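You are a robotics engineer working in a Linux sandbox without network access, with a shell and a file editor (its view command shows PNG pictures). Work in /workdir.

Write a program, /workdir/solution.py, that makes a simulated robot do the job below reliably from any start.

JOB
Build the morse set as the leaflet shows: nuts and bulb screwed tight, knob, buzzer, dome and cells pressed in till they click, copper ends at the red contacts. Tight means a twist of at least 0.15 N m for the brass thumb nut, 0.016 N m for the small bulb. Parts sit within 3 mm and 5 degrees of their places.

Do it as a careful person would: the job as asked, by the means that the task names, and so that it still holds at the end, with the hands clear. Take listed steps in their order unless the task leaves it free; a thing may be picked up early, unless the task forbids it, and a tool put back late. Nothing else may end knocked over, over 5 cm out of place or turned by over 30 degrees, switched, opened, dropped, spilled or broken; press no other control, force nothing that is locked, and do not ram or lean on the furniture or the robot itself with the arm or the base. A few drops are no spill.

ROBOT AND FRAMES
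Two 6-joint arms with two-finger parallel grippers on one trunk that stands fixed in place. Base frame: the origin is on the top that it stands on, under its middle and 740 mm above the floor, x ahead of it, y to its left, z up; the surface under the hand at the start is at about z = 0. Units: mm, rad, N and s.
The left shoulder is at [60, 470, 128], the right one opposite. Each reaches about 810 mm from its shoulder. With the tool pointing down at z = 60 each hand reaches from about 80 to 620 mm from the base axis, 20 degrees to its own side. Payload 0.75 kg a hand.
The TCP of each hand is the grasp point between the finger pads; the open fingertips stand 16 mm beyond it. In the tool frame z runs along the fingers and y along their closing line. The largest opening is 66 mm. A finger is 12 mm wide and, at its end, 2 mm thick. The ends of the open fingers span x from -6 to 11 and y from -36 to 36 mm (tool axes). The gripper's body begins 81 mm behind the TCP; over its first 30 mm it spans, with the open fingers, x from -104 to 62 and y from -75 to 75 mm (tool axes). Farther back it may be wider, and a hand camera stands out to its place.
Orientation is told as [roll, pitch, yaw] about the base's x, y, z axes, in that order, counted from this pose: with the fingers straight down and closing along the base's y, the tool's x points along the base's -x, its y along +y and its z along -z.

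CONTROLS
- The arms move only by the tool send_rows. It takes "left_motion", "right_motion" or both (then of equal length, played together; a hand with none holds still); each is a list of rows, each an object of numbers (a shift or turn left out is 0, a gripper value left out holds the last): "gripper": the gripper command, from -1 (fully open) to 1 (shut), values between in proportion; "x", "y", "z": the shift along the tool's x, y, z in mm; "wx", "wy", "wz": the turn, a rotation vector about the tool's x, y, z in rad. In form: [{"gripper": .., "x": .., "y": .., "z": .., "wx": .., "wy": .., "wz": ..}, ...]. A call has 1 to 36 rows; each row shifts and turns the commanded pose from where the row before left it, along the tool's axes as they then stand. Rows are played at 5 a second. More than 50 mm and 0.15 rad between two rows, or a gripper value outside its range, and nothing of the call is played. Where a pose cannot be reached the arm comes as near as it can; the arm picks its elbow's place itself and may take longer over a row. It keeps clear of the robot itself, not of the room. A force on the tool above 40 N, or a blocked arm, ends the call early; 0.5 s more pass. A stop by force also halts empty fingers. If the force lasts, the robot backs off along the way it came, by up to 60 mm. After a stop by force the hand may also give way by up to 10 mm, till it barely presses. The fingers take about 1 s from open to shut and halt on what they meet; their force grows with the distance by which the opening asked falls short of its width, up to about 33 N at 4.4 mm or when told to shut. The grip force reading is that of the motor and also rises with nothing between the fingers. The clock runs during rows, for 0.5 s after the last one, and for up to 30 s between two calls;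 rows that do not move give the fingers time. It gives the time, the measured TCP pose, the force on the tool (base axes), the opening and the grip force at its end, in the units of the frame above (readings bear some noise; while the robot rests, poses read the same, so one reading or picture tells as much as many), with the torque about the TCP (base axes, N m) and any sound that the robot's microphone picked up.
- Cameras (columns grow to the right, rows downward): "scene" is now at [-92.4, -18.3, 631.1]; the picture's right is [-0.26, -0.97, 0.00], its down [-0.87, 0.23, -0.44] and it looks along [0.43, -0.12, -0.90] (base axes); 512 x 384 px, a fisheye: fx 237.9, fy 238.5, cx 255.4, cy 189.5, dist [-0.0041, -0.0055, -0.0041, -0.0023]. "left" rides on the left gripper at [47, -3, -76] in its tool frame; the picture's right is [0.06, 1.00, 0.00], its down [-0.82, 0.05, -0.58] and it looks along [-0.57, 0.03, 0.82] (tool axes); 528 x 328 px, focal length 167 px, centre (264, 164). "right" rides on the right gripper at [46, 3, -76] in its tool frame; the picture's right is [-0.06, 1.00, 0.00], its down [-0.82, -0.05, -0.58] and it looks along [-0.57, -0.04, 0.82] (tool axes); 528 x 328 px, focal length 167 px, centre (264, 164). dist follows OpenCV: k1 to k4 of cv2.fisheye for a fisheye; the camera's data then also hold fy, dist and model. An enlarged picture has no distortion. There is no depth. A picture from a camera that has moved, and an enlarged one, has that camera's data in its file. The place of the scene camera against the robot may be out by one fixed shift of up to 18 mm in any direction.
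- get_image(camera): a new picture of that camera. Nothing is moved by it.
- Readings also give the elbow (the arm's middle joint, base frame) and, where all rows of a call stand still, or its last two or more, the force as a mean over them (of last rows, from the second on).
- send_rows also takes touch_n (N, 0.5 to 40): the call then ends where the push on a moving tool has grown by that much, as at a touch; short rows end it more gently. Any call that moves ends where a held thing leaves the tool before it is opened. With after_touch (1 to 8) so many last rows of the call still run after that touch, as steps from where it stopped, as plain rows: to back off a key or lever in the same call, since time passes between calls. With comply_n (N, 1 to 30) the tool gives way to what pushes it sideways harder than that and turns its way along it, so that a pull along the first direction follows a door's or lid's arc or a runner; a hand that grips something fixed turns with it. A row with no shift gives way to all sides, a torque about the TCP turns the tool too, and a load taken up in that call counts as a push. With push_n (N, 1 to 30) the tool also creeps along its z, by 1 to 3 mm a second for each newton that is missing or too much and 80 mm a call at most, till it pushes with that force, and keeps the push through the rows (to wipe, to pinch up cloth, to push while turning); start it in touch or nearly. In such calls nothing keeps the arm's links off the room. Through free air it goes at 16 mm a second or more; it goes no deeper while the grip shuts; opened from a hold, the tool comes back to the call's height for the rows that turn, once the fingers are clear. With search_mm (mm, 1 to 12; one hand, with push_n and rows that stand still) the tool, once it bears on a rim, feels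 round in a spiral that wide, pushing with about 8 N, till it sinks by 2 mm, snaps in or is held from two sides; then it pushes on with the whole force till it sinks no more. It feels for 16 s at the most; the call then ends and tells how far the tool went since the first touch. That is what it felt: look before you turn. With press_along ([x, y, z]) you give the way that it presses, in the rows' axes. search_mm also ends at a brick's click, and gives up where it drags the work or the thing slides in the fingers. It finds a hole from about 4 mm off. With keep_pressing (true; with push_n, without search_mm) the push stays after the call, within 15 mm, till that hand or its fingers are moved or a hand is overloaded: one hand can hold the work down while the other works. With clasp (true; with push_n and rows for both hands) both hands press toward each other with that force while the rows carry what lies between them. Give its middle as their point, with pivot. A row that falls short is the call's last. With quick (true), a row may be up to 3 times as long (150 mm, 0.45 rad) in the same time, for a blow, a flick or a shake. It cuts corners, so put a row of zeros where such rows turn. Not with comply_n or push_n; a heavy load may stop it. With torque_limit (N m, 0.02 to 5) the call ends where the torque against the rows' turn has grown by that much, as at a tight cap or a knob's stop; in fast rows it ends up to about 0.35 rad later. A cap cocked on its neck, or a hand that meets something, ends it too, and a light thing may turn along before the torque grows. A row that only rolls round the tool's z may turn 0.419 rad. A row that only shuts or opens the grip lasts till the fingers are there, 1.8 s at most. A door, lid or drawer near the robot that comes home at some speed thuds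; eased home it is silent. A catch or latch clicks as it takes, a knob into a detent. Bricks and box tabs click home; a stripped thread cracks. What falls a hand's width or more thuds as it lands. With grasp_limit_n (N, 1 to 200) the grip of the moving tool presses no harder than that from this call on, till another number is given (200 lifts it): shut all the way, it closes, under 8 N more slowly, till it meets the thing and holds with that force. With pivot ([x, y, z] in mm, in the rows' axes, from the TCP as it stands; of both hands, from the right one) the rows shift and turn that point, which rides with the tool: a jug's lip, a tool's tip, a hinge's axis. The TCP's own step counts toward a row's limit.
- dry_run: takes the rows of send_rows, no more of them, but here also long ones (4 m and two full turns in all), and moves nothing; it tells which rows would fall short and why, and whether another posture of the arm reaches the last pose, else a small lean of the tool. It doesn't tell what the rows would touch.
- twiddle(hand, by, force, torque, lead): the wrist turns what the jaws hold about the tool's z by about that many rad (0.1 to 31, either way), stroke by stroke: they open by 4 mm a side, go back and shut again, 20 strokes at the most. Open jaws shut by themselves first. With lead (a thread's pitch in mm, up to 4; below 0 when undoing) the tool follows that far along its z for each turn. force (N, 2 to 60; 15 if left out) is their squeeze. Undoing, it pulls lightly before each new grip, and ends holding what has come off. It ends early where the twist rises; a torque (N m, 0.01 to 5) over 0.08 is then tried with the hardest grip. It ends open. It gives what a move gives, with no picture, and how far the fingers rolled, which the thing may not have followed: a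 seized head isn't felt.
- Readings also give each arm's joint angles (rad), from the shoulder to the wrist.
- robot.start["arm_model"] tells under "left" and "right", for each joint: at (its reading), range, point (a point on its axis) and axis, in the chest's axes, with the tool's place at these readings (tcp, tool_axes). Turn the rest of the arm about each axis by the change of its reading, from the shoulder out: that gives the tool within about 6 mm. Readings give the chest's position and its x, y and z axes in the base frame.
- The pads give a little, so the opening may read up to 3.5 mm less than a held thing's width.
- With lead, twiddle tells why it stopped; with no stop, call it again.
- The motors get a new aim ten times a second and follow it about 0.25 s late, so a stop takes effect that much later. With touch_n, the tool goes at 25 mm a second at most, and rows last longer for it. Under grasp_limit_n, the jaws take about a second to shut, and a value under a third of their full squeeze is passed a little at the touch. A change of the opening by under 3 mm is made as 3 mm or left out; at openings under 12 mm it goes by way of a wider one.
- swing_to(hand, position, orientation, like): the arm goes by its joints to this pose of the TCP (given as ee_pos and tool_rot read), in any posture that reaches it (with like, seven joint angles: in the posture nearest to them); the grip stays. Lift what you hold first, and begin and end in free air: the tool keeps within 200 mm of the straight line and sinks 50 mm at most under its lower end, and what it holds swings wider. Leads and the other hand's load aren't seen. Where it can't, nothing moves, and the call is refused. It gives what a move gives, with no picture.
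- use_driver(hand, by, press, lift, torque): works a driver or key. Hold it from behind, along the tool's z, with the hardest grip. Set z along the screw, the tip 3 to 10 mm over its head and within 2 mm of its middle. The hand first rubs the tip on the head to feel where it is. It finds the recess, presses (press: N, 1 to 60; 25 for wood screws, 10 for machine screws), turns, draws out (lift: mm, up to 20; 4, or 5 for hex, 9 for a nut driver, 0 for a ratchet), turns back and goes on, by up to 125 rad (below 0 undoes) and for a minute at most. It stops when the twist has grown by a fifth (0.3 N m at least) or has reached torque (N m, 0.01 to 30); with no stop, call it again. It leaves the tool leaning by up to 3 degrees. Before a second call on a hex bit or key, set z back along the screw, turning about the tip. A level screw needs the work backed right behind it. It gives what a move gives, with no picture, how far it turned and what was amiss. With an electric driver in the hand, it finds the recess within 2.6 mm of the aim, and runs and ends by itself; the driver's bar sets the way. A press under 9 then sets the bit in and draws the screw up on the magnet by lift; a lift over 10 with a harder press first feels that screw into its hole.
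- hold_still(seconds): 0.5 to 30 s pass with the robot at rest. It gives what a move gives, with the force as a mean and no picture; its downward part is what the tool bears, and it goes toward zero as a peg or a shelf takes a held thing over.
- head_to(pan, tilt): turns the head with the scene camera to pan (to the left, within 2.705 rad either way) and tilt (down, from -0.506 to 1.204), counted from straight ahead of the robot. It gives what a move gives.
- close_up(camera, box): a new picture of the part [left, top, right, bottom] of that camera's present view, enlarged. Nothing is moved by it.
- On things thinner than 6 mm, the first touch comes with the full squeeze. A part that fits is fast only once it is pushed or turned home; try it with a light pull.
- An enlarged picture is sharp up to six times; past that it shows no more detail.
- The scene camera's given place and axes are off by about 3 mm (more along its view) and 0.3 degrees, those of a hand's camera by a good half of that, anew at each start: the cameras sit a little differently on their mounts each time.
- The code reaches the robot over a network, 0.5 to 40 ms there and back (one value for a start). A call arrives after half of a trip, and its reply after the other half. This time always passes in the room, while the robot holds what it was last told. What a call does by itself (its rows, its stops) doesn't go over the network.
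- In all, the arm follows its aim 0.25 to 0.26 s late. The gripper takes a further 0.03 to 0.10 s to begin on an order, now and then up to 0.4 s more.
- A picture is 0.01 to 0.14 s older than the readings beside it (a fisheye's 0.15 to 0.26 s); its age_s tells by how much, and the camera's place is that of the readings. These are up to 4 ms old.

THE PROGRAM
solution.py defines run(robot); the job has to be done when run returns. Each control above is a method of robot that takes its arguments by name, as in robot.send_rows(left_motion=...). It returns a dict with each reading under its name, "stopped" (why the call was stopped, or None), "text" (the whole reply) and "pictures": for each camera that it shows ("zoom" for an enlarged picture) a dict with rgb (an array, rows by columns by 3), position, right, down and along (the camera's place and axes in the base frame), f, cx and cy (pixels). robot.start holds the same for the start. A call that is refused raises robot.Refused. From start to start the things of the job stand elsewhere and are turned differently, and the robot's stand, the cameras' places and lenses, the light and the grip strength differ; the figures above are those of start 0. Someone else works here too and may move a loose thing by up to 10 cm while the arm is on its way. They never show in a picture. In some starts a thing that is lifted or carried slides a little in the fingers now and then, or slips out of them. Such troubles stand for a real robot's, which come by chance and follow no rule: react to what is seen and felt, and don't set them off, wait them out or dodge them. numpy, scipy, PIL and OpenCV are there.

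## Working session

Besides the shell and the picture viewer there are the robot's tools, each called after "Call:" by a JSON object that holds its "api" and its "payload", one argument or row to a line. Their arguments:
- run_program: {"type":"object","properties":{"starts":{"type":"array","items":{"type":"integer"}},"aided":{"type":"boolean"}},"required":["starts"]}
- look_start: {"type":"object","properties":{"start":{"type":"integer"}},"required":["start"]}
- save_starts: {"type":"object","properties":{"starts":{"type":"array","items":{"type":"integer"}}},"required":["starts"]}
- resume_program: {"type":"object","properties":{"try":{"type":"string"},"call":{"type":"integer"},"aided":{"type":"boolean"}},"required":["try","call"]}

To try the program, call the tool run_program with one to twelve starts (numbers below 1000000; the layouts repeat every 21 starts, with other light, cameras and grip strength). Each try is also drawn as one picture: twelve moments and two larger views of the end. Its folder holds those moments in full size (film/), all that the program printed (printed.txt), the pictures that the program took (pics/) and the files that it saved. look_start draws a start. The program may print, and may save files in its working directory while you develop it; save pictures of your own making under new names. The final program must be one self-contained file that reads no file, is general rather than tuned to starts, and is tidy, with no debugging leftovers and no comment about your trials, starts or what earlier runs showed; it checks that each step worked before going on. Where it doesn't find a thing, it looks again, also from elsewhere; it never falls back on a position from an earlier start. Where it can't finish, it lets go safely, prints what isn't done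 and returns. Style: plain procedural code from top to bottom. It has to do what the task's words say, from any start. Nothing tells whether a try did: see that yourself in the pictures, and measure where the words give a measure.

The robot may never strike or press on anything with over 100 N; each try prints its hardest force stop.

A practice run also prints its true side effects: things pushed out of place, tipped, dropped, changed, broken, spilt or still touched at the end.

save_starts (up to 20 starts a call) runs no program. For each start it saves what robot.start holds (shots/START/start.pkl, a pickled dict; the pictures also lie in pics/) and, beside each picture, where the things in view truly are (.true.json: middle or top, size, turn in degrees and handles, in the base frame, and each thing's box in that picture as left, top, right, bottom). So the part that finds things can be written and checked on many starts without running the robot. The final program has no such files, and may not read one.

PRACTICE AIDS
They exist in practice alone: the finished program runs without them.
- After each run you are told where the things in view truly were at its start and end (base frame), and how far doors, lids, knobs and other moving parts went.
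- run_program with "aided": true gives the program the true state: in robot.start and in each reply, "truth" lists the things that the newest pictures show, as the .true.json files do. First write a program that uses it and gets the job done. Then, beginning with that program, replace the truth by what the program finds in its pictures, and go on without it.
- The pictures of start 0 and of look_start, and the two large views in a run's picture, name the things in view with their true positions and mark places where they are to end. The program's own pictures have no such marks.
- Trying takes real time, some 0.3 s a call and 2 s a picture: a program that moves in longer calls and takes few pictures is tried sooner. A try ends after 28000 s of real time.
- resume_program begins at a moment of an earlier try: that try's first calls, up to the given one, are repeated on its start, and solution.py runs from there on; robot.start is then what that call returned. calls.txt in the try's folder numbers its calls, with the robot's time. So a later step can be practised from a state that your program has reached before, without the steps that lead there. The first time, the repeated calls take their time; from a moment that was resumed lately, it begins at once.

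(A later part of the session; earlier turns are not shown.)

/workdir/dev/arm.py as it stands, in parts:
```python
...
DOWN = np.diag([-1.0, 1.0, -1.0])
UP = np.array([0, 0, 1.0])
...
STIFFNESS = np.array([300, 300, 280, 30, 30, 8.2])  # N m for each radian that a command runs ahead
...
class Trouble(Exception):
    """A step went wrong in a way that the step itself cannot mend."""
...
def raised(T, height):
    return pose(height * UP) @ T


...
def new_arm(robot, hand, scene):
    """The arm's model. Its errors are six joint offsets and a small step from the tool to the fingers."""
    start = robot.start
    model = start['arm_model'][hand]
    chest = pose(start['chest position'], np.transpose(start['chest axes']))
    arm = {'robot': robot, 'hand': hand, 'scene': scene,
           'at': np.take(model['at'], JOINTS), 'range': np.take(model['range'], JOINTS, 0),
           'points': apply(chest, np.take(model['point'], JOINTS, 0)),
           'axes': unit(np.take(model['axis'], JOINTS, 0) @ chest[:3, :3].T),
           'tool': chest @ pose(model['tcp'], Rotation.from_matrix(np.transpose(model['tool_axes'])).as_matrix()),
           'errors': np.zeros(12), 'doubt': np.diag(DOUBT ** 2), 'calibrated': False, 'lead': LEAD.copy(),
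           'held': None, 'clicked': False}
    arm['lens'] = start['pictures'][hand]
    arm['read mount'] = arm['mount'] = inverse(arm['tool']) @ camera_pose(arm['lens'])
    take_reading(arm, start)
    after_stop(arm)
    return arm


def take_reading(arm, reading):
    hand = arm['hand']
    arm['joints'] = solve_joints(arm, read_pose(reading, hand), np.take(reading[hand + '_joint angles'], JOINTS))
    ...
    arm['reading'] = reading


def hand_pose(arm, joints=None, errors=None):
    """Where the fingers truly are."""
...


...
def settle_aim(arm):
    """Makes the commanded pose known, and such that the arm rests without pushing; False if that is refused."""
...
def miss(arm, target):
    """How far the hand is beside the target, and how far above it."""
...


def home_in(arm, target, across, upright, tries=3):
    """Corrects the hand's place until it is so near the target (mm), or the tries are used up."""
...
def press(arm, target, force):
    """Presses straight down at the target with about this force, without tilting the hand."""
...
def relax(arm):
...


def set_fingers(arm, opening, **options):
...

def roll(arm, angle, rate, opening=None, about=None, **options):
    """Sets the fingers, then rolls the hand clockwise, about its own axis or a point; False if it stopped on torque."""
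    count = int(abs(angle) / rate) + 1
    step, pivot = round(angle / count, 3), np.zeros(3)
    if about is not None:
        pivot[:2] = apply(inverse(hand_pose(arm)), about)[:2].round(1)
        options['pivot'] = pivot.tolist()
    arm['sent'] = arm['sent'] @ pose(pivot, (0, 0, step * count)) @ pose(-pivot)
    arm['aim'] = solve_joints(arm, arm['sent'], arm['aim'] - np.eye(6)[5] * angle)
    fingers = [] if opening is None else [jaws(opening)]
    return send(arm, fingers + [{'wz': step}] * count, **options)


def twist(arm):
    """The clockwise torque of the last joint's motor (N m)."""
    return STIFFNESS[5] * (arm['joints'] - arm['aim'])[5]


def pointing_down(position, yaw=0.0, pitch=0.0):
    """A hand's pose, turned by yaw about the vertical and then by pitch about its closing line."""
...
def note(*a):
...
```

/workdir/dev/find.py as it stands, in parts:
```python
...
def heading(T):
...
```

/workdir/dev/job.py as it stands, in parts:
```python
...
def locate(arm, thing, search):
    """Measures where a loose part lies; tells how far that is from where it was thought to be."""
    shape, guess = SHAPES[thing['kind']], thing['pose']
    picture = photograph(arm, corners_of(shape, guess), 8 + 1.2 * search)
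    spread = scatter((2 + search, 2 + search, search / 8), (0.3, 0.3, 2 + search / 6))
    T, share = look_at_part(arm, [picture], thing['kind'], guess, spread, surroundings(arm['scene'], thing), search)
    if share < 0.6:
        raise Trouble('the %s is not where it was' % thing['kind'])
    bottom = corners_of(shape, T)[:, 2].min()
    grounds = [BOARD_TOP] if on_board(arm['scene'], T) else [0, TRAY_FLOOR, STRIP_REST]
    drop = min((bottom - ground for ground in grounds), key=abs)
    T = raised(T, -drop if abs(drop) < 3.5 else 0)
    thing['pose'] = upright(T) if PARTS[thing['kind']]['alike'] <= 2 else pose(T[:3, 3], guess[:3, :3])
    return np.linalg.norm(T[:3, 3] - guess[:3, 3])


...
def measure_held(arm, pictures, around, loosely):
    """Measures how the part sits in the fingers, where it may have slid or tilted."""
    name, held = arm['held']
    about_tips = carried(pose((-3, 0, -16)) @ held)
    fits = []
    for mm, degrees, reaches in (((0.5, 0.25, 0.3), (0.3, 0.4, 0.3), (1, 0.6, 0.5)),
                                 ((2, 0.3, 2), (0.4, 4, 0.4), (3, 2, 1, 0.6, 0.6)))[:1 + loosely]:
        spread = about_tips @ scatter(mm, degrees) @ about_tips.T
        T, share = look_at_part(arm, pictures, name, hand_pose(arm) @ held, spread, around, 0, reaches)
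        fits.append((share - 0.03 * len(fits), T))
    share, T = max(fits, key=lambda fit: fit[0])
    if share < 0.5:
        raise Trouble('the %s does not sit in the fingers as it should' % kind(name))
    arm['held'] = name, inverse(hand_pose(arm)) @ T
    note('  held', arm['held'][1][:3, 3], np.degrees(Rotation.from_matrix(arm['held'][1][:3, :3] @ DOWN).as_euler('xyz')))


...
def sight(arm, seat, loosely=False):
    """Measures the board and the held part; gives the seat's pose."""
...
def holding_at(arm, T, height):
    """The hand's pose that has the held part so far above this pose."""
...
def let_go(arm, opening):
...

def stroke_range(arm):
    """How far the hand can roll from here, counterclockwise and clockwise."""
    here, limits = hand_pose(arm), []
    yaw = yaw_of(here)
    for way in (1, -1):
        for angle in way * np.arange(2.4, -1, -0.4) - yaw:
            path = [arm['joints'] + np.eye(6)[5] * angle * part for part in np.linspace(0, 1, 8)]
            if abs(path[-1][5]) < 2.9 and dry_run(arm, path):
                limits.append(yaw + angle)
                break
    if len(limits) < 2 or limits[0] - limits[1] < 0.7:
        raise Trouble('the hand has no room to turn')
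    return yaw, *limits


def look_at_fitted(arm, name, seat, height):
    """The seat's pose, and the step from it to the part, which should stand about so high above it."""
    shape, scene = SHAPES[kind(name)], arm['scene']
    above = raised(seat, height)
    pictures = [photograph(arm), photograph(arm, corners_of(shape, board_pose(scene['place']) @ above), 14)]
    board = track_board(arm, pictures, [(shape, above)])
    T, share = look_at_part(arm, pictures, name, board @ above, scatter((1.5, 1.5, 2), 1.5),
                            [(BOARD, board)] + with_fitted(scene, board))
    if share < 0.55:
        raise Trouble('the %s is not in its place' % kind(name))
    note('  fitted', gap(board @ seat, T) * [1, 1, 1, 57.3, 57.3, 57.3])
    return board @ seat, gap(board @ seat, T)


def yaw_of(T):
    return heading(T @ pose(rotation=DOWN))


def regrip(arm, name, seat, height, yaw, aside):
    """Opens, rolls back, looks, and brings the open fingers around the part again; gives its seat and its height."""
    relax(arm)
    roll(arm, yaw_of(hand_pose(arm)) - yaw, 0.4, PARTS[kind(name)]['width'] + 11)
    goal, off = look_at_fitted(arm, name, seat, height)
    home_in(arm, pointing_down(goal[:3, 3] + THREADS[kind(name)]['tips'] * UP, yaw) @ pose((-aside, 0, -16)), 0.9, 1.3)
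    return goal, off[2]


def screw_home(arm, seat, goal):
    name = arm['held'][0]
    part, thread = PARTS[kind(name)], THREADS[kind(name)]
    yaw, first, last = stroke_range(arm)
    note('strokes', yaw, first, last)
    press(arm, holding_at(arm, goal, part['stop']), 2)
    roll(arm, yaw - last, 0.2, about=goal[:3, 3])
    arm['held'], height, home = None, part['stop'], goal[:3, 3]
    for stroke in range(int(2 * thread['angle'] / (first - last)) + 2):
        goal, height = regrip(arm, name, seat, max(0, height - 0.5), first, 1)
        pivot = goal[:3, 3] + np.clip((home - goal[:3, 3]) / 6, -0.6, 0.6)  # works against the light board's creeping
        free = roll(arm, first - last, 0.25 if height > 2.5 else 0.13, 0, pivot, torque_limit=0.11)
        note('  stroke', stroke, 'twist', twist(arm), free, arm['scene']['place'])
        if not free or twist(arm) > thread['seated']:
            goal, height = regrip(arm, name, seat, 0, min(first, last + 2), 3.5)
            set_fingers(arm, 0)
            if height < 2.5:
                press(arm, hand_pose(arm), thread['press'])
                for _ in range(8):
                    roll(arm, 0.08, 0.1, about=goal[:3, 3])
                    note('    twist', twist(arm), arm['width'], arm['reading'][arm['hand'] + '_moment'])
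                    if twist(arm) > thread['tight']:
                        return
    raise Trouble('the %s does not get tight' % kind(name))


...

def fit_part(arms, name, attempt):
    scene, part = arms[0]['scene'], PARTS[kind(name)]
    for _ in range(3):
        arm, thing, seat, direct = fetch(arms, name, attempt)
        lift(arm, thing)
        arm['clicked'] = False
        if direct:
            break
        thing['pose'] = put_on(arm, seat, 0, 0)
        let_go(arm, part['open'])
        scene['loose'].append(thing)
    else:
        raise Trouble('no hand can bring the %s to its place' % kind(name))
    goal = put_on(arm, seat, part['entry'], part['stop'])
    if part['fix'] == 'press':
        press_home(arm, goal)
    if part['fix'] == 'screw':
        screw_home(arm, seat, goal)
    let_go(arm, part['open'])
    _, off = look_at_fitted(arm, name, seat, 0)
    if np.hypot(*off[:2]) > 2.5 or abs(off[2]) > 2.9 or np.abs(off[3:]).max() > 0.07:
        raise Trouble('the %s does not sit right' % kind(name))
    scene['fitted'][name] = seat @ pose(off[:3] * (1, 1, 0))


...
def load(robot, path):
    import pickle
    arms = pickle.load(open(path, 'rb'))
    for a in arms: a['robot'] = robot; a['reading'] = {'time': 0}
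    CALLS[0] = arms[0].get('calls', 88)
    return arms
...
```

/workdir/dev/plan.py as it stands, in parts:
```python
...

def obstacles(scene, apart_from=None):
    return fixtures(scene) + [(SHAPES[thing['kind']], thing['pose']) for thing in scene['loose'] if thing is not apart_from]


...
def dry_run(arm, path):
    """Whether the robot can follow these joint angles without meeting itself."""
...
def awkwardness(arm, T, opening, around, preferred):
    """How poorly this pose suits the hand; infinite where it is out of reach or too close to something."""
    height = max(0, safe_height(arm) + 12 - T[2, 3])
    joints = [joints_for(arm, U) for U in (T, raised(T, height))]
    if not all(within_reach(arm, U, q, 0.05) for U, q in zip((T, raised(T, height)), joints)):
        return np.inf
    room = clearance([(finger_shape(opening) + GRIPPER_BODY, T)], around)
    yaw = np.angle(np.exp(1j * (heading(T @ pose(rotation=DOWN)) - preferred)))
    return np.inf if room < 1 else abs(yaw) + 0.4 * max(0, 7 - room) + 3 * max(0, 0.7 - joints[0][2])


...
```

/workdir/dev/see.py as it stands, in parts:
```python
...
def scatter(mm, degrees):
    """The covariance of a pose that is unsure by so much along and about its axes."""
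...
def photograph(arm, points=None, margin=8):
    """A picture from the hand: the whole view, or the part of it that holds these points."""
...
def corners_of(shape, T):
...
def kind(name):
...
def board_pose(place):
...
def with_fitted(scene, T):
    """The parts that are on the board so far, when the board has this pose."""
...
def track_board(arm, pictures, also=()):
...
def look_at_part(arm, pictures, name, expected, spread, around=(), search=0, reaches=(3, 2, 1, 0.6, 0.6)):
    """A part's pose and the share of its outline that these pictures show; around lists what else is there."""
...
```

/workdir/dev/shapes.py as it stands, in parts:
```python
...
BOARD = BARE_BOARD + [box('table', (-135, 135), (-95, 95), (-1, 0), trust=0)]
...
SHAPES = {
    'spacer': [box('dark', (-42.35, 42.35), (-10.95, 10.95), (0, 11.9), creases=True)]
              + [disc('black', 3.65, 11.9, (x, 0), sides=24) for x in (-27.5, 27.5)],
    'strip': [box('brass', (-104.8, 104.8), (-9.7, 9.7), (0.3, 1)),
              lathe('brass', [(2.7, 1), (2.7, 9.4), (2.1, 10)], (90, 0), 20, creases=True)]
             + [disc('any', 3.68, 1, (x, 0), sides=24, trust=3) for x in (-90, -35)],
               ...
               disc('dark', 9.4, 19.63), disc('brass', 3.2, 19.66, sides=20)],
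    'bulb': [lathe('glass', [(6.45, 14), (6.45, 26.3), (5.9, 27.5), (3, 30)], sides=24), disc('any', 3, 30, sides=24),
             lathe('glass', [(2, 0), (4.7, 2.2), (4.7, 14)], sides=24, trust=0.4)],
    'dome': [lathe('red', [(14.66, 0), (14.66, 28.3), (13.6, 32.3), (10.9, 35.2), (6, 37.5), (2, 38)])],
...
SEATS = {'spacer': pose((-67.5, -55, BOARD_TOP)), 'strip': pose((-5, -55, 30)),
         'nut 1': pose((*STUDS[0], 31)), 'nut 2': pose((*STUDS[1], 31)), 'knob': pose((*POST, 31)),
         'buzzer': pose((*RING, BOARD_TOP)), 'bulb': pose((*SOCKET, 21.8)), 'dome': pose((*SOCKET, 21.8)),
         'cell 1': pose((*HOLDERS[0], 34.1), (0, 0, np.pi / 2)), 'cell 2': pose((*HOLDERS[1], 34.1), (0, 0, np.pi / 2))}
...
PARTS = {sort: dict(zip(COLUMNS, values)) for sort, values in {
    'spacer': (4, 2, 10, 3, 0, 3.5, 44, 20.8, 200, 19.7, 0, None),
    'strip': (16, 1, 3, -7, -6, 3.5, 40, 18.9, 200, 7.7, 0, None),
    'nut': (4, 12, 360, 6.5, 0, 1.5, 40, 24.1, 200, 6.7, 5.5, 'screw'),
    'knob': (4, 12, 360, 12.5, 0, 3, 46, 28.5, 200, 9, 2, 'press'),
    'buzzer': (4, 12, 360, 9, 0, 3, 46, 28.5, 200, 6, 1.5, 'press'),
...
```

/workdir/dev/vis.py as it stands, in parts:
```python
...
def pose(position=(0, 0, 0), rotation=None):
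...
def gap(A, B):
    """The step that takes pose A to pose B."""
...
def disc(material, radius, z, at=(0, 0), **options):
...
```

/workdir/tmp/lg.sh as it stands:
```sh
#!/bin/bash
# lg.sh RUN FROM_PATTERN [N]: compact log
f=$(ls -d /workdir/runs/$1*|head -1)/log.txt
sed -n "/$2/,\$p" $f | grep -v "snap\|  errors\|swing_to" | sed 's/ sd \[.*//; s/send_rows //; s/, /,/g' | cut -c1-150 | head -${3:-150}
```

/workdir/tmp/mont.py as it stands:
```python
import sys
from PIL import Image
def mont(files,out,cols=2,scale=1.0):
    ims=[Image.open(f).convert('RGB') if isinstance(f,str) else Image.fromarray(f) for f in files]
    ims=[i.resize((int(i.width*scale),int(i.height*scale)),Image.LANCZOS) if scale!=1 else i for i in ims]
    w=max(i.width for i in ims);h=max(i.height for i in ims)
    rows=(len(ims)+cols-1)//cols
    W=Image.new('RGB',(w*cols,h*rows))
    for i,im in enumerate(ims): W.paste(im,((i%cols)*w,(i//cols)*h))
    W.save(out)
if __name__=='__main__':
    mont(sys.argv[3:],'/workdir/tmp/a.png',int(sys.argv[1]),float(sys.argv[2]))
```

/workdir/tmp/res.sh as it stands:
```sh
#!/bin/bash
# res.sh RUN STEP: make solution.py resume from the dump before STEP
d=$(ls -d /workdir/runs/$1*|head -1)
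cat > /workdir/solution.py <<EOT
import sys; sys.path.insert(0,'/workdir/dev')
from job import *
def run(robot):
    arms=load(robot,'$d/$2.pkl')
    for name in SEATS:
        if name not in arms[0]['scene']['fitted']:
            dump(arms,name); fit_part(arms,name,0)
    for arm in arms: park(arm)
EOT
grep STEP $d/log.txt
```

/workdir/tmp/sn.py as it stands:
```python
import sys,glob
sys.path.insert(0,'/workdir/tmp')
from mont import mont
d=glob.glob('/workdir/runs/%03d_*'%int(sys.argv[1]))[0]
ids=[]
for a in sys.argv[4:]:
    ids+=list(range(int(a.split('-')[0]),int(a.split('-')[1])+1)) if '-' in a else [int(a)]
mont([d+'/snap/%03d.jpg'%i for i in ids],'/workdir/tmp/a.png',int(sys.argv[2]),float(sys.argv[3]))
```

```bash
cd /workdir
python - <<'E'
s=open('dev/shapes.py').read()
s=s.replace("[(6.45, 14), (6.45, 26.3), (5.9, 27.5), (3, 30)], sides=24), disc('any', 3, 30, sides=24)","[(6.55, 14), (6.55, 26.3), (6, 27.5), (3, 30)], sides=24), disc('any', 3.05, 30, sides=24)")
open('dev/shapes.py','w').write(s)
s=open('dev/arm.py').read()
s=s.replace("""    arm['lens'] = start['pictures'][hand]
""","""    arm['spin'] = np.sign(arm['axes'][5] @ arm['tool'][:3, 2]) * np.eye(6)[5]  # the joints' step for a clockwise radian
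    arm['lens'] = start['pictures'][hand]
""")
s=s.replace("arm['aim'] - np.eye(6)[5] * angle)","arm['aim'] + arm['spin'] * angle)")
s=s.replace("return STIFFNESS[5] * (arm['joints'] - arm['aim'])[5]","return STIFFNESS[5] * arm['spin'] @ (arm['aim'] - arm['joints'])")
open('dev/arm.py','w').write(s)
s=open('dev/job.py').read()
a=s.index("def stroke_range"); b=s.index("def fit_part")
s=s[:a]+'''def look_at_fitted(arm, name, seat, height):
    """The seat's pose, and the step from it to the part, which should stand about so high above it."""
    shape, scene = SHAPES[kind(name)], arm['scene']
    above = raised(seat, height)
    pictures = [photograph(arm), photograph(arm, corners_of(shape, board_pose(scene['place']) @ above), 14)]
    board = track_board(arm, pictures, [(shape, above)])
    T, share = look_at_part(arm, pictures, name, board @ above, scatter((1.5, 1.5, 2), 1.5),
                            [(BOARD, board)] + with_fitted(scene, board))
    if share < 0.55:
        raise Trouble('the %s is not in its place' % kind(name))
    note('  fitted', gap(board @ seat, T) * [1, 1, 1, 57.3, 57.3, 57.3])
    return board @ seat, gap(board @ seat, T)


# ---------------------------------------------------------------- screwing a part down


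def stroke_range(arm):
    """The yaws between which the hand can roll here, from counterclockwise to clockwise."""
    yaw, limits = yaw_of(hand_pose(arm)), []
    for way in (1, -1):
        for limit in way * np.arange(2.4, -1, -0.4):
            path = [arm['joints'] + arm['spin'] * angle for angle in np.linspace(0, yaw - limit, 8)]
            if abs(path[-1][5]) < 2.9 and dry_run(arm, path):
                limits.append(limit)
                break
    if len(limits) < 2 or limits[0] - limits[1] < 0.7:
        raise Trouble('the hand has no room to turn')
    note('strokes', yaw, limits)
    return limits


def regrip(arm, name, height, yaw, aside):
    """Opens, rolls back, looks, and brings the open fingers around the part again; gives its axis and its height."""
    part = PARTS[kind(name)]
    relax(arm)
    roll(arm, yaw_of(hand_pose(arm)) - yaw, 0.4, part['width'] + 11)
    settle_aim(arm)
    goal, off = look_at_fitted(arm, name, SEATS[name], max(0, height - 0.5))
    home_in(arm, pointing_down(goal[:3, 3] + (part['tips'] - 0.5) * UP, yaw) @ pose((-aside, 0, -16)), 0.9, 1.3)
    return goal[:3, 3], off[2]


def stroke(arm, angle, rate, axis, home):
    """Shuts the fingers and turns; a little off the axis, which works against the creeping of the light board."""
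    free = roll(arm, angle, rate, 0, axis + np.clip((home - axis) / 6, -0.6, 0.6), torque_limit=0.11)
    note('  stroke', 'twist', twist(arm), free, arm['scene']['place'])
    return free


def screw_nut(arm, name, first, last, home):
    """Runs the nut down until it resists, then tightens it in small steps until the wrist feels enough twist."""
    height = PARTS['nut']['stop']
    for _ in range(int(70 / (first - last)) + 2):
        axis, height = regrip(arm, name, height, first, 1)
        if stroke(arm, first - last, 0.25 if height > 2.5 else 0.13, axis, home) and twist(arm) < 0.17:
            continue
        axis, height = regrip(arm, name, height, min(first, last + 2), 3.5)
        if height < 2.5:
            set_fingers(arm, 0)
            press(arm, hand_pose(arm), 6)
            for _ in range(8):
                roll(arm, 0.08, 0.1, about=axis)
                note('    twist', twist(arm), arm['width'], arm['reading'][arm['hand'] + '_moment'])
                if twist(arm) > NUT_TWIST:
                    return
    raise Trouble('the nut does not get tight')


def screw_bulb(arm, name, first, last, home):
    """Turns the bulb with a light grip until it is down and the fingers slide on the glass."""
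    heights, stiff = [PARTS['bulb']['stop']], False
    for _ in range(int(40 / (first - last)) + 3):
        axis, height = regrip(arm, name, heights[-1], first, 1.5)
        earlier = heights[max(0, len(heights) - int(np.ceil(3 / (first - last))))]
        if stiff and height < 2.8 and earlier - height < 0.35:
            return
        heights.append(height)
        stiff = not stroke(arm, first - last, 0.25, axis, home) or twist(arm) > BULB_TWIST
    raise Trouble('the bulb does not get tight')


def screw_home(arm, goal):
    name = arm['held'][0]
    first, last = stroke_range(arm)
    press(arm, holding_at(arm, goal, PARTS[kind(name)]['stop']), 2)
    roll(arm, yaw_of(hand_pose(arm)) - last, 0.2, about=goal[:3, 3])
    arm['held'] = None
    (screw_bulb if name == 'bulb' else screw_nut)(arm, name, first, last, goal[:3, 3])


NUT_TWIST, BULB_TWIST = 0.26, 0.07


'''+s[b:]
s=s.replace("screw_home(arm, seat, goal)","screw_home(arm, goal)")
s=s.replace("""    for a in arms: a['robot'] = robot; a['reading'] = {'time': 0}
""","""    for a in arms: a['robot'] = robot; a['reading'] = {'time': 0}; a['spin'] = np.sign(a['axes'][5] @ a['tool'][:3, 2]) * np.eye(6)[5]
""")
open('dev/job.py','w').write(s)
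s=open('dev/plan.py').read()
s=s.replace('''def obstacles(''','''def yaw_of(hand):
    return heading(hand @ pose(rotation=DOWN))


def obstacles(''',1)
s=s.replace("(heading(T @ pose(rotation=DOWN)) - preferred)","(yaw_of(T) - preferred)")
open('dev/plan.py','w').write(s)
E
tmp/res.sh 034 bulb >/dev/null
```

```text
(no output)
```

Call:
{"api": "resume_program", "payload": {
  "try": "034_start1",
  "call": 704
}}

```text
start 1: the program crashed; ended at 744 s after 8 calls; force stops 0; side effects: none; picture: runs/036_start1/film.png
truly, at the start (base frame, mm): morse board middle [183.0, -18.0, 20.0], turned -90.0 degrees; spacer block middle [233.0, 190.0, 10.0], turned 0.0 degrees; brass strip middle [165.0, 265.0, 21.0], turned 0.0 degrees; brass thumb nut middle [153.0, 189.0, 11.0], turned 90.0 degrees; brass thumb nut middle [107.0, 189.0, 11.0], turned 90.0 degrees; round cell middle [218.0, -271.0, 17.0], turned -92.0 degrees; round cell middle [215.0, -341.0, 17.0], turned 88.0 degrees; key knob middle [62.0, 189.0, 15.0], turned 90.0 degrees; buzzer middle [143.0, -263.0, 14.0], turned 88.0 degrees; lamp dome middle [140.0, -343.0, 23.0], turned 88.0 degrees; orange t-shirt middle [289.0, 547.0, 31.0], its own corners (two of the hem, then the upper outer ends) [[321.0, 558.0, 9.0], [295.0, 565.0, 1.0], [231.0, 633.0, 1.0], [316.0, 447.0, 2.0]], the middle of its top edge [245.0, 530.0, 2.0], 21% lying open; buzzer parts tray middle [167.0, -304.0, 7.0], turned -92.0 degrees; magnifying glass middle [630.0, 560.0, 9.0], turned -65.0 degrees; tape measure middle [650.0, -530.0, 33.0], turned -70.0 degrees; key parts tray middle [165.0, 225.0, 10.0], turned -90.0 degrees; morse set leaflet middle [415.0, -15.0, 133.0], turned -89.0 degrees
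truly, at the end (base frame, mm): morse board middle [173.0, 1.0, 20.0], turned -95.0 degrees; spacer block middle [125.0, 73.0, 24.0], turned -95.0 degrees; brass strip middle [119.0, 11.0, 35.0], turned -95.0 degrees; brass thumb nut middle [127.0, 101.0, 39.0], turned 166.0 degrees; brass thumb nut middle [122.0, 46.0, 39.0], turned 166.0 degrees; round cell middle [218.0, -271.0, 17.0], turned -92.0 degrees; round cell middle [215.0, -341.0, 17.0], turned 88.0 degrees; key knob middle [111.0, -79.0, 42.0], turned 78.0 degrees; buzzer middle [210.0, -30.0, 28.0], turned 88.0 degrees; small bulb middle [97.0, -301.0, 19.0], turned 88.0 degrees; lamp dome middle [140.0, -343.0, 23.0], turned 88.0 degrees; buzzer parts tray middle [167.0, -304.0, 7.0], turned -92.0 degrees; orange t-shirt middle [289.0, 547.0, 31.0], its own corners (two of the hem, then the upper outer ends) [[321.0, 558.0, 9.0], [295.0, 565.0, 1.0], [231.0, 633.0, 1.0], [316.0, 447.0, 2.0]], the middle of its top edge [245.0, 530.0, 2.0], 21% lying open; key parts tray middle [165.0, 225.0, 10.0], turned -90.0 degrees; morse set leaflet middle [415.0, -15.0, 133.0], turned -89.0 degrees; magnifying glass middle [630.0, 560.0, 9.0], turned -65.0 degrees
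Traceback (most recent call last):
  File "solution.py", line 7, in run
    dump(arms,name); fit_part(arms,name,0)
                     ~~~~~~~~^^^^^^^^^^^^^
  File "/workdir/dev/job.py", line 293, in fit_part
    arm, thing, seat, direct = fetch(arms, name, attempt)
                               ~~~~~^^^^^^^^^^^^^^^^^^^^^
  File "/workdir/dev/job.py", line 127, in fetch
    grasp_part(arm, name, thing, grasp)
    ~~~~~~~~~~^^^^^^^^^^^^^^^^^^^^^^^^^
  File "/workdir/dev/job.py", line 93, in grasp_part
    locate(arm, thing, 3)
    ~~~~~~^^^^^^^^^^^^^^^
  File "/workdir/dev/job.py", line 57, in locate
    raise Trouble('the %s is not where it was' % thing['kind'])
arm.Trouble: the bulb is not where it was
```

```bash
cd /workdir; tmp/lg.sh 036 'STEP bulb' 20;  python tmp/sn.py 36 2 0.8 1 2
```

```text
STEP bulb call 704 time 0 0
PLAN bulb right direct [0.0,60.0]
   #709 r 26  t 740.6 [96.97,-297.6,96.13] w 65.5 F [0.3,3.1,2.3]
bulb 0.784 [-0.17,-1.45,0.84,-0.04,0.01,-0.11]
   #711 r 13  t 743.8 [97.33,-300.32,60.73] w 30.5 F [-1.2,-0.3,-2.3]
bulb 0.591 [-0.26,-0.18,0.1,-0.05,0.04,0.25]
```

View /workdir/tmp/a.png

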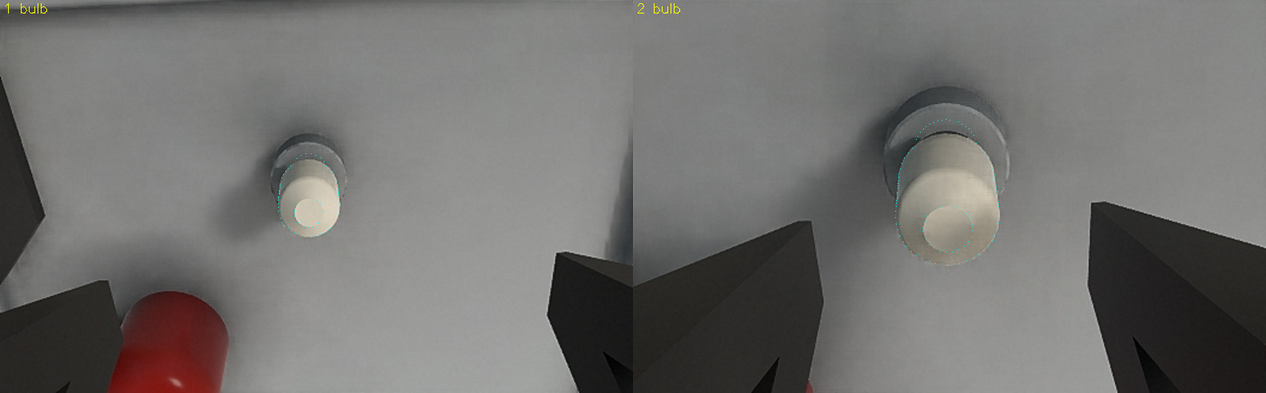

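```bash
cd /workdir; python - <<'E'
s=open('dev/shapes.py').read()
s=s.replace("sides=24), disc('any', 3.05, 30, sides=24),","sides=24),\n             disc('any', 3.05, 30, sides=24, trust=0.4),").replace("(4.7, 14)], sides=24, trust=0.4)","(4.7, 14)], sides=24, trust=0.3)")
open('dev/shapes.py','w').write(s)
s=open('dev/job.py').read()
s=s.replace("    if share < 0.6:\n        raise Trouble('the %s is not where it was'","    if share < 0.5:\n        raise Trouble('the %s is not where it was'")
open('dev/job.py','w').write(s)
E
```

```text
(no output)
```

Call:
{"api": "resume_program", "payload": {
  "try": "034_start1",
  "call": 704
}}

```text
start 1: the program crashed; ended at 955 s after 143 calls; force stops 0; side effects: morse cell0 is still touched; picture: runs/037_start1/film.png
truly, at the start (base frame, mm): morse board middle [183.0, -18.0, 20.0], turned -90.0 degrees; spacer block middle [233.0, 190.0, 10.0], turned 0.0 degrees; brass strip middle [165.0, 265.0, 21.0], turned 0.0 degrees; brass thumb nut middle [153.0, 189.0, 11.0], turned 90.0 degrees; brass thumb nut middle [107.0, 189.0, 11.0], turned 90.0 degrees; round cell middle [218.0, -271.0, 17.0], turned -92.0 degrees; round cell middle [215.0, -341.0, 17.0], turned 88.0 degrees; key knob middle [62.0, 189.0, 15.0], turned 90.0 degrees; buzzer middle [143.0, -263.0, 14.0], turned 88.0 degrees; lamp dome middle [140.0, -343.0, 23.0], turned 88.0 degrees; orange t-shirt middle [289.0, 547.0, 31.0], its own corners (two of the hem, then the upper outer ends) [[321.0, 558.0, 9.0], [295.0, 565.0, 1.0], [231.0, 633.0, 1.0], [316.0, 447.0, 2.0]], the middle of its top edge [245.0, 530.0, 2.0], 21% lying open; buzzer parts tray middle [167.0, -304.0, 7.0], turned -92.0 degrees; magnifying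 glass middle [630.0, 560.0, 9.0], turned -65.0 degrees; tape measure middle [650.0, -530.0, 33.0], turned -70.0 degrees; key parts tray middle [165.0, 225.0, 10.0], turned -90.0 degrees; morse set leaflet middle [415.0, -15.0, 133.0], turned -89.0 degrees
truly, at the end (base frame, mm): morse board middle [169.0, -4.0, 24.0], turned -97.0 degrees; spacer block middle [123.0, 68.0, 31.0], turned -97.0 degrees; brass strip middle [115.0, 6.0, 39.0], turned -97.0 degrees; brass thumb nut middle [125.0, 96.0, 47.0], turned 165.0 degrees; brass thumb nut middle [119.0, 41.0, 45.0], turned 164.0 degrees; round cell middle [215.0, 82.0, 51.0], turned -97.0 degrees; key knob middle [105.0, -83.0, 43.0], turned 77.0 degrees; buzzer middle [205.0, -37.0, 32.0], turned 87.0 degrees; lamp dome middle [198.0, -101.0, 42.0], turned 56.0 degrees; key parts tray middle [165.0, 225.0, 10.0], turned -90.0 degrees; orange t-shirt middle [289.0, 547.0, 31.0], its own corners (two of the hem, then the upper outer ends) [[321.0, 558.0, 9.0], [295.0, 565.0, 1.0], [231.0, 633.0, 1.0], [316.0, 447.0, 2.0]], the middle of its top edge [245.0, 530.0, 2.0], 21% lying open; morse set leaflet middle [415.0, -15.0, 133.0], turned -89.0 degrees; buzzer parts tray middle [167.0, -303.0, 7.0], turned -93.0 degrees; magnifying glass middle [630.0, 560.0, 9.0], turned -65.0 degrees
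Traceback (most recent call last):
  File "solution.py", line 7, in run
    dump(arms,name); fit_part(arms,name,0)
                     ~~~~~~~~^^^^^^^^^^^^^
  File "/workdir/dev/job.py", line 303, in fit_part
    goal = put_on(arm, seat, part['entry'], part['stop'])
  File "/workdir/dev/job.py", line 164, in put_on
    goal = sight(arm, seat, True)
  File "/workdir/dev/job.py", line 149, in sight
    board = track_board(arm, pictures)
  File "/workdir/dev/see.py", line 115, in track_board
    raise Trouble('the board is not where it was')
arm.Trouble: the board is not where it was
```

```bash
cd /workdir; grep "stroke\|fitted" runs/037_start1/log.txt | cut -c1-100; tmp/lg.sh 037 'STEP dome' 120 | cut -c1-130; grep snap runs/037_start1/log.txt | tail -1
```

```text
strokes 1.056 [np.float64(2.4), np.float64(-1.6)]
  fitted [0.05, 0.11, 5.25, -0.06, -0.33, -0.01]
  stroke twist 0.05 True [169.12, 2.22, -1.65]
  fitted [0.05, 0.11, 4.11, -0.09, -0.28, -0.03]
  stroke twist 0.047 True [169.19, 2.03, -1.65]
  fitted [0.0, 0.03, 2.66, 0.04, -0.38, 0.23]
  stroke twist 0.032 True [168.97, 1.88, -1.65]
  fitted [0.1, 0.18, 1.85, 0.06, -0.34, -0.03]
  stroke twist 0.077 True [167.76, 1.36, -1.66]
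  fitted [0.12, 0.18, 0.74, 0.05, -0.42, -0.03]
  stroke twist 0.141 True [167.3, 0.76, -1.67]
  fitted [0.08, 0.12, 0.39, 0.15, -0.55, 0.22]
  fitted [-0.13, -0.31, 0.96, -0.52, 0.61, -0.2]
  fitted [-0.36, 0.0, 1.13, -0.17, -0.26, -0.0]
STEP dome call 786 time 0 858.0
   dry run right hand would fall short: row 18,19 (row 18: the arm would meet the robot's body; short by 7.0 mm and 0.0 rad; no cl
   dry run right hand would fall short: row 19,21,22 (row 19: the arm would meet the robot's body; short by 4.0 mm and 0.0 rad; no
   dry run right hand would fall short: row 18,20,21 (row 18: the arm would meet the robot's body; short by 4.0 mm and 0.0 rad; no
PLAN dome right direct [30.0,0.0]
   #794 r 36  t 868.1 [142.98,-339.09,94.48] w 66.0 F [1.1,2.0,3.3]
dome 0.928 [0.3,0.29,1.11,0.03,0.11,1.42]
   #796 r 13  t 871.4 [141.01,-339.04,59.38] w 46.0 F [-0.5,1.9,-2.8]
dome 0.954 [-0.5,0.27,0.82,0.06,0.32,-1.15]
   #798 r 18  t 875.6 [141.85,-338.65,38.96] w 46.0 F [1.3,0.8,0.2]
  error [0.11,0.62,0.87]
  error [0.11,0.62,0.87]
   #799 r 2  t 876.5 [141.34,-338.36,38.96] w 46.0 F [2.3,1.4,-4.2]
   #800 r 3 {'grasp_limit_n': 200} t 878.0 [141.25,-337.94,39.96] w 28.8 F [0.4,0.8,0.5]
   #801 r 25  t 883.6 [141.31,-337.85,103.46] w 28.8 F [0.8,-0.7,-0.2]
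   #804 r 24  t 889.6 [199.48,-96.75,96.17] w 28.8 F [-1.7,-6.7,-2.9]
board 0.89 [0.25,0.4,-0.36,0.03,-0.15,-0.14]
dome 0.792 [-0.55,0.14,-0.1,0.13,0.29,0.02]
dome 0.85 [-0.44,0.12,-1.45,0.31,3.05,-0.01]
  held [3.57,0.13,36.32] [-0.41,3.09,-0.03]
  off seat [-0.94,-1.59,38.42,-0.14,3.26,0.43]
   #807 r 14  t 893.3 [199.76,-95.27,91.29] w 28.8 F [-1.1,-1.7,-2.8]
board 0.891 [0.14,0.04,-0.09,0.01,-0.05,0.05]
dome 0.841 [-0.07,0.01,0.03,0.08,0.02,-0.01]
  held [3.63,0.14,36.29] [-0.49,3.11,-0.02]
  off seat [1.07,-0.45,33.38,-0.16,0.1,-0.12]
   #810 r 11  t 896.3 [197.6,-94.16,80.41] w 28.8 F [2.3,7.0,1.4]
  error [-1.15,1.02,-1.82]
   #811 r 14  t 899.6 [197.13,-94.01,59.77] w 28.9 F [1.3,6.1,0.1]
  error [-1.62,1.18,-0.46]
board 0.913 [-0.43,-0.32,-0.0,-0.02,0.0,0.06]
dome 0.591 [-0.12,-0.12,-0.03,-0.11,-0.0,-0.0]
dome 0.729 [1.54,-0.4,0.55,-0.71,-5.08,0.07]
  held [2.07,-0.27,35.83] [0.22,-1.97,-0.08]
  off seat [0.27,0.26,2.33,-0.88,-4.87,0.41]
   #814 r 5  t 901.5 [199.59,-95.17,58.0] w 28.8 F [-1.4,-4.7,10.1]
   #816 r 2  t 903.9 [199.9,-94.93,57.04] w 28.8 F [0.4,-1.9,1.1]
   #817 r 3  t 905.4 [199.3,-94.64,57.04] w 45.8 F [0.5,-1.3,0.1]
   #818 r 15  t 908.9 [198.45,-96.59,76.43] w 45.8 F [-0.1,-4.2,-4.2]
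board 0.929 [0.31,0.01,-0.3,-0.01,-0.08,-0.11]
dome 0.976 [-0.36,0.0,1.13,-0.17,-0.26,-0.0]
  fitted [-0.36,0.0,1.13,-0.17,-0.26,-0.0]
STEP cell 1 call 820 time 0 908.9
PLAN cell 1 right direct [177.41,173.93]
   #825 r 36  t 917.9 [213.34,-258.6,92.47] w 65.8 F [5.9,7.9,0.2]
   #826 r 13  t 921.0 [212.95,-267.15,86.07] w 65.8 F [-2.8,-2.0,-0.7]
cell 0.92 [1.23,-0.45,0.64,0.01,-0.04,0.83]
   #828 r 13  t 924.2 [215.75,-267.98,52.67] w 41.8 F [0.8,0.5,-2.6]
cell 0.942 [-0.38,-0.12,0.2,-0.01,0.21,-0.06]
   #830 r 16  t 928.0 [214.95,-268.2,29.43] w 41.8 F [-1.0,-1.0,-2.2]
  error [-0.29,0.26,-0.53]
  error [-0.29,0.26,-0.53]
   #831 r 2  t 928.9 [214.75,-268.0,29.53] w 41.8 F [0.8,2.9,-1.0]
   #832 r 3 {'grasp_limit_n': 200} t 930.4 [214.57,-267.79,29.54] w 24.5 F [1.5,2.7,-0.2]
   #833 r 23  t 935.5 [213.6,-268.37,100.97] w 24.5 F [0.5,1.5,0.1]
   #836 r 36  t 944.0 [207.48,89.15,70.31] w 24.5 F [5.3,19.0,2.1]
   #837 r 1  t 944.7 [206.98,89.06,70.14] w 24.5 F [-3.3,-10.3,-2.3]
board 0.932 [-0.01,0.33,0.7,0.07,-0.26,-0.12]
cell 1 0.857 [1.44,0.07,-0.27,-0.01,-0.02,-0.08]
cell 1 0.848 [1.54,0.07,-0.19,-0.02,-0.23,-0.11]
  held [4.45,-0.07,12.85] [0.01,-0.05,-179.91]
  off seat [-1.76,-0.65,23.28,-0.45,0.3,0.09]
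   #840 r 6  t 946.7 [206.93,89.15,64.52] w 24.5 F [5.9,23.5,7.0]
board 0.918 [0.15,0.48,0.28,0.08,-0.14,0.08]
cell 1 0.88 [0.18,0.14,0.21,-0.02,0.12,0.24]
  held [4.64,-0.21,12.63] [0.04,0.07,179.85]
  off seat [-1.52,-0.57,17.86,-0.57,0.42,0.28]
   #843 r 13  t 950.1 [208.56,88.8,59.58] w 24.5 F [-1.5,-6.5,1.1]
  error [1.25,-0.42,1.17]
   #844 r 9  t 952.4 [210.16,89.29,55.08] w 24.5 F [1.2,3.4,7.6]
  error [2.85,0.07,6.28]
   #845 r 12  t 955.3 [208.27,85.62,63.74] w 24.5 F [1.7,7.0,-2.7]
board 0.385 [5.31,-2.0,1.26,0.08,-0.32,0.21]
board 0.416 [5.38,-2.07,1.49,0.08,-0.38,0.28]
      snap 45 board
```

```bash
cd /workdir; grep snap runs/037_start1/log.txt | tail -22 | tr '\n' ' ' | sed 's/ *snap//g';  python tmp/sn.py 37 3 0.55 30 31 33 35 36 39 41 43 44
```

```text
 25 dome 26 dome 27 board 28 dome 29 dome 30 board 31 dome 32 board 33 dome 34 dome    #815 r send_rows 5  t 903.0 [199.8, -94.94, 57.04] w 28.8 F [0.0, -2.4, 13.7] heard: 35 board 36 dome 37 cell 38 cell 39 board 40 cell 1 41 cell 1 42 board 43 cell 1 44 board 45 board 
```

View /workdir/tmp/a.png

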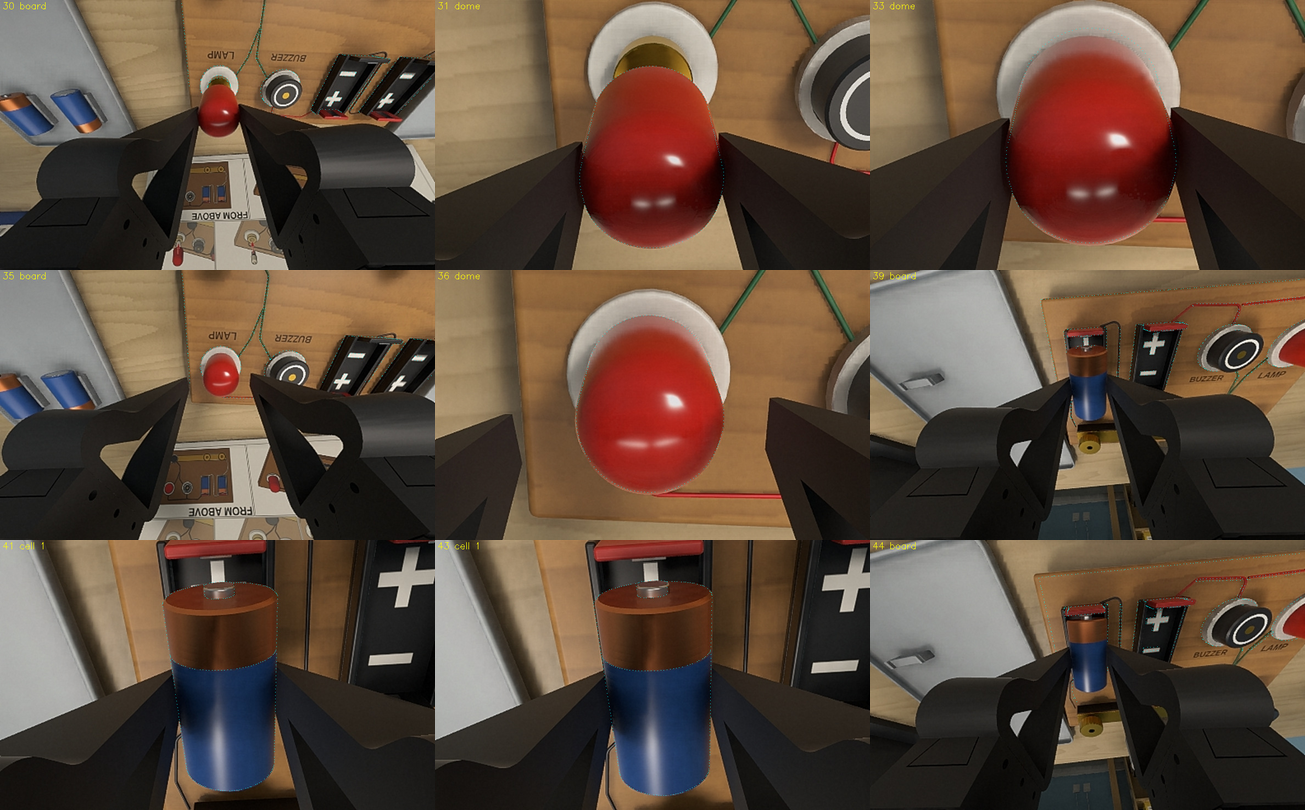

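```bash
cd /workdir; ls runs/037_start1/pics | tail -12 | grep png | tr '\n' ' '; python tmp/mont.py 2 1.25 $(ls runs/037_start1/pics/*zoom.png | tail -2) $(ls runs/037_start1/film/* | tail -1); python - <<'E'
import json,glob
f=sorted(glob.glob('shots/1/**/*.true.json',recursive=True)); 
for x in f[:1]:
    d=json.load(open(x))
    for t in (d if isinstance(d,list) else d.get('things',d)):
        if 'cell' in str(t)[:60] or 'board' in str(t)[:60] or 'bulb' in str(t)[:60]: print(t)
E
```

```text
893_right.png 894_zoom.png 896_right.png 897_zoom.png 902_right.png 903_zoom.png {'name': 'morse board', 'centre': [183.0, -18.0, 20.0], 'size': [250.0, 170.0, 39.0], 'yaw': -90.0, 'tilt': 0, 'foot_top_z': [0.0, 39.0]}
{'name': 'round cell', 'centre': [218.0, -271.0, 17.0], 'size': [26.0, 50.0, 26.0], 'yaw': -92.0, 'tilt': 0, 'foot_top_z': [4.0, 30.0]}
{'name': 'round cell', 'centre': [215.0, -341.0, 17.0], 'size': [26.0, 50.0, 26.0], 'yaw': 88.0, 'tilt': 0, 'foot_top_z': [4.0, 30.0]}
```

View /workdir/tmp/a.png

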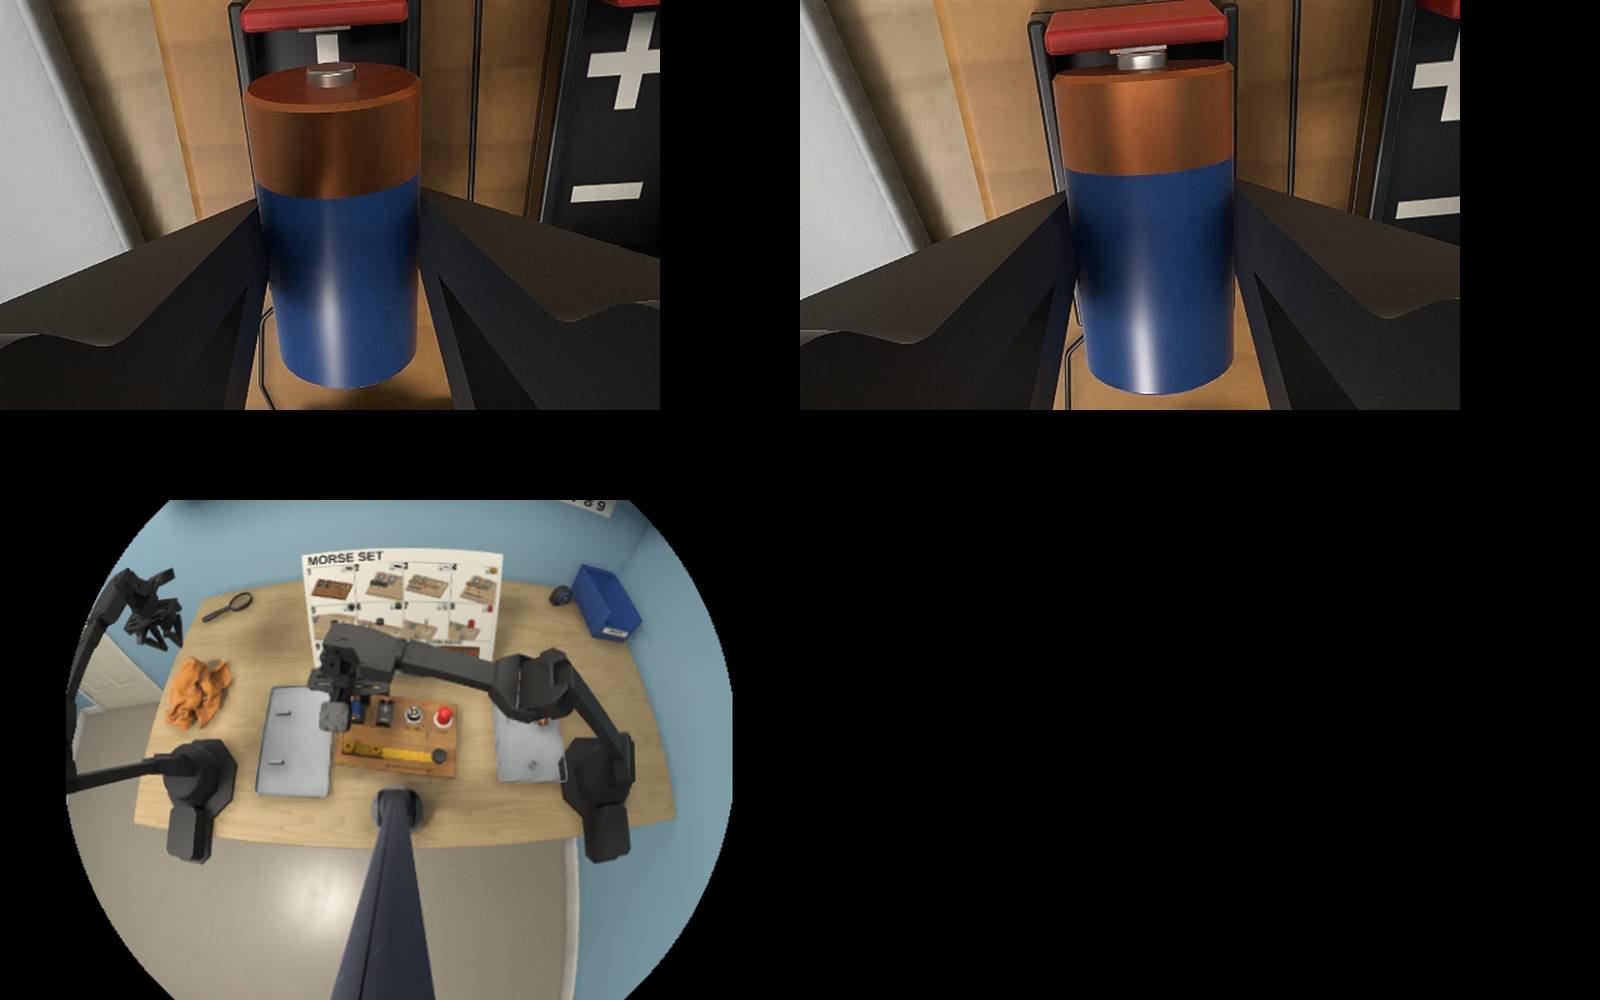

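```bash
cd /workdir; cat > solution.py <<'E'
import sys; sys.path.insert(0,'/workdir/dev')
from job import *
def run(robot):
    arms=load(robot,'/workdir/runs/037_start1/cell1.pkl'); arm=arms[1]; CALLS[0]=844
    arm['scene']['loose']=[]
    arm['held']=('cell 1',pose((4.64,-0.21,12.63),Rotation.from_euler('z',180,degrees=True).as_matrix()@DOWN))
    take_reading(arm,robot.start); settle_aim(arm); arm['clicked']=False
    goal=sight(arm,SEATS['cell 1'])
    here=hand_pose(arm)
    for force in (3,6,10,14,18,22,28):
        if arm['clicked']: break
        press(arm,holding_at(arm,goal,6),force); miss(arm,holding_at(arm,goal,0))
        goal=sight(arm,SEATS['cell 1'])
    let_go(arm,42)
    look_at_fitted(arm,'cell 1',SEATS['cell 1'],0)
E
```

```text
(no output)
```

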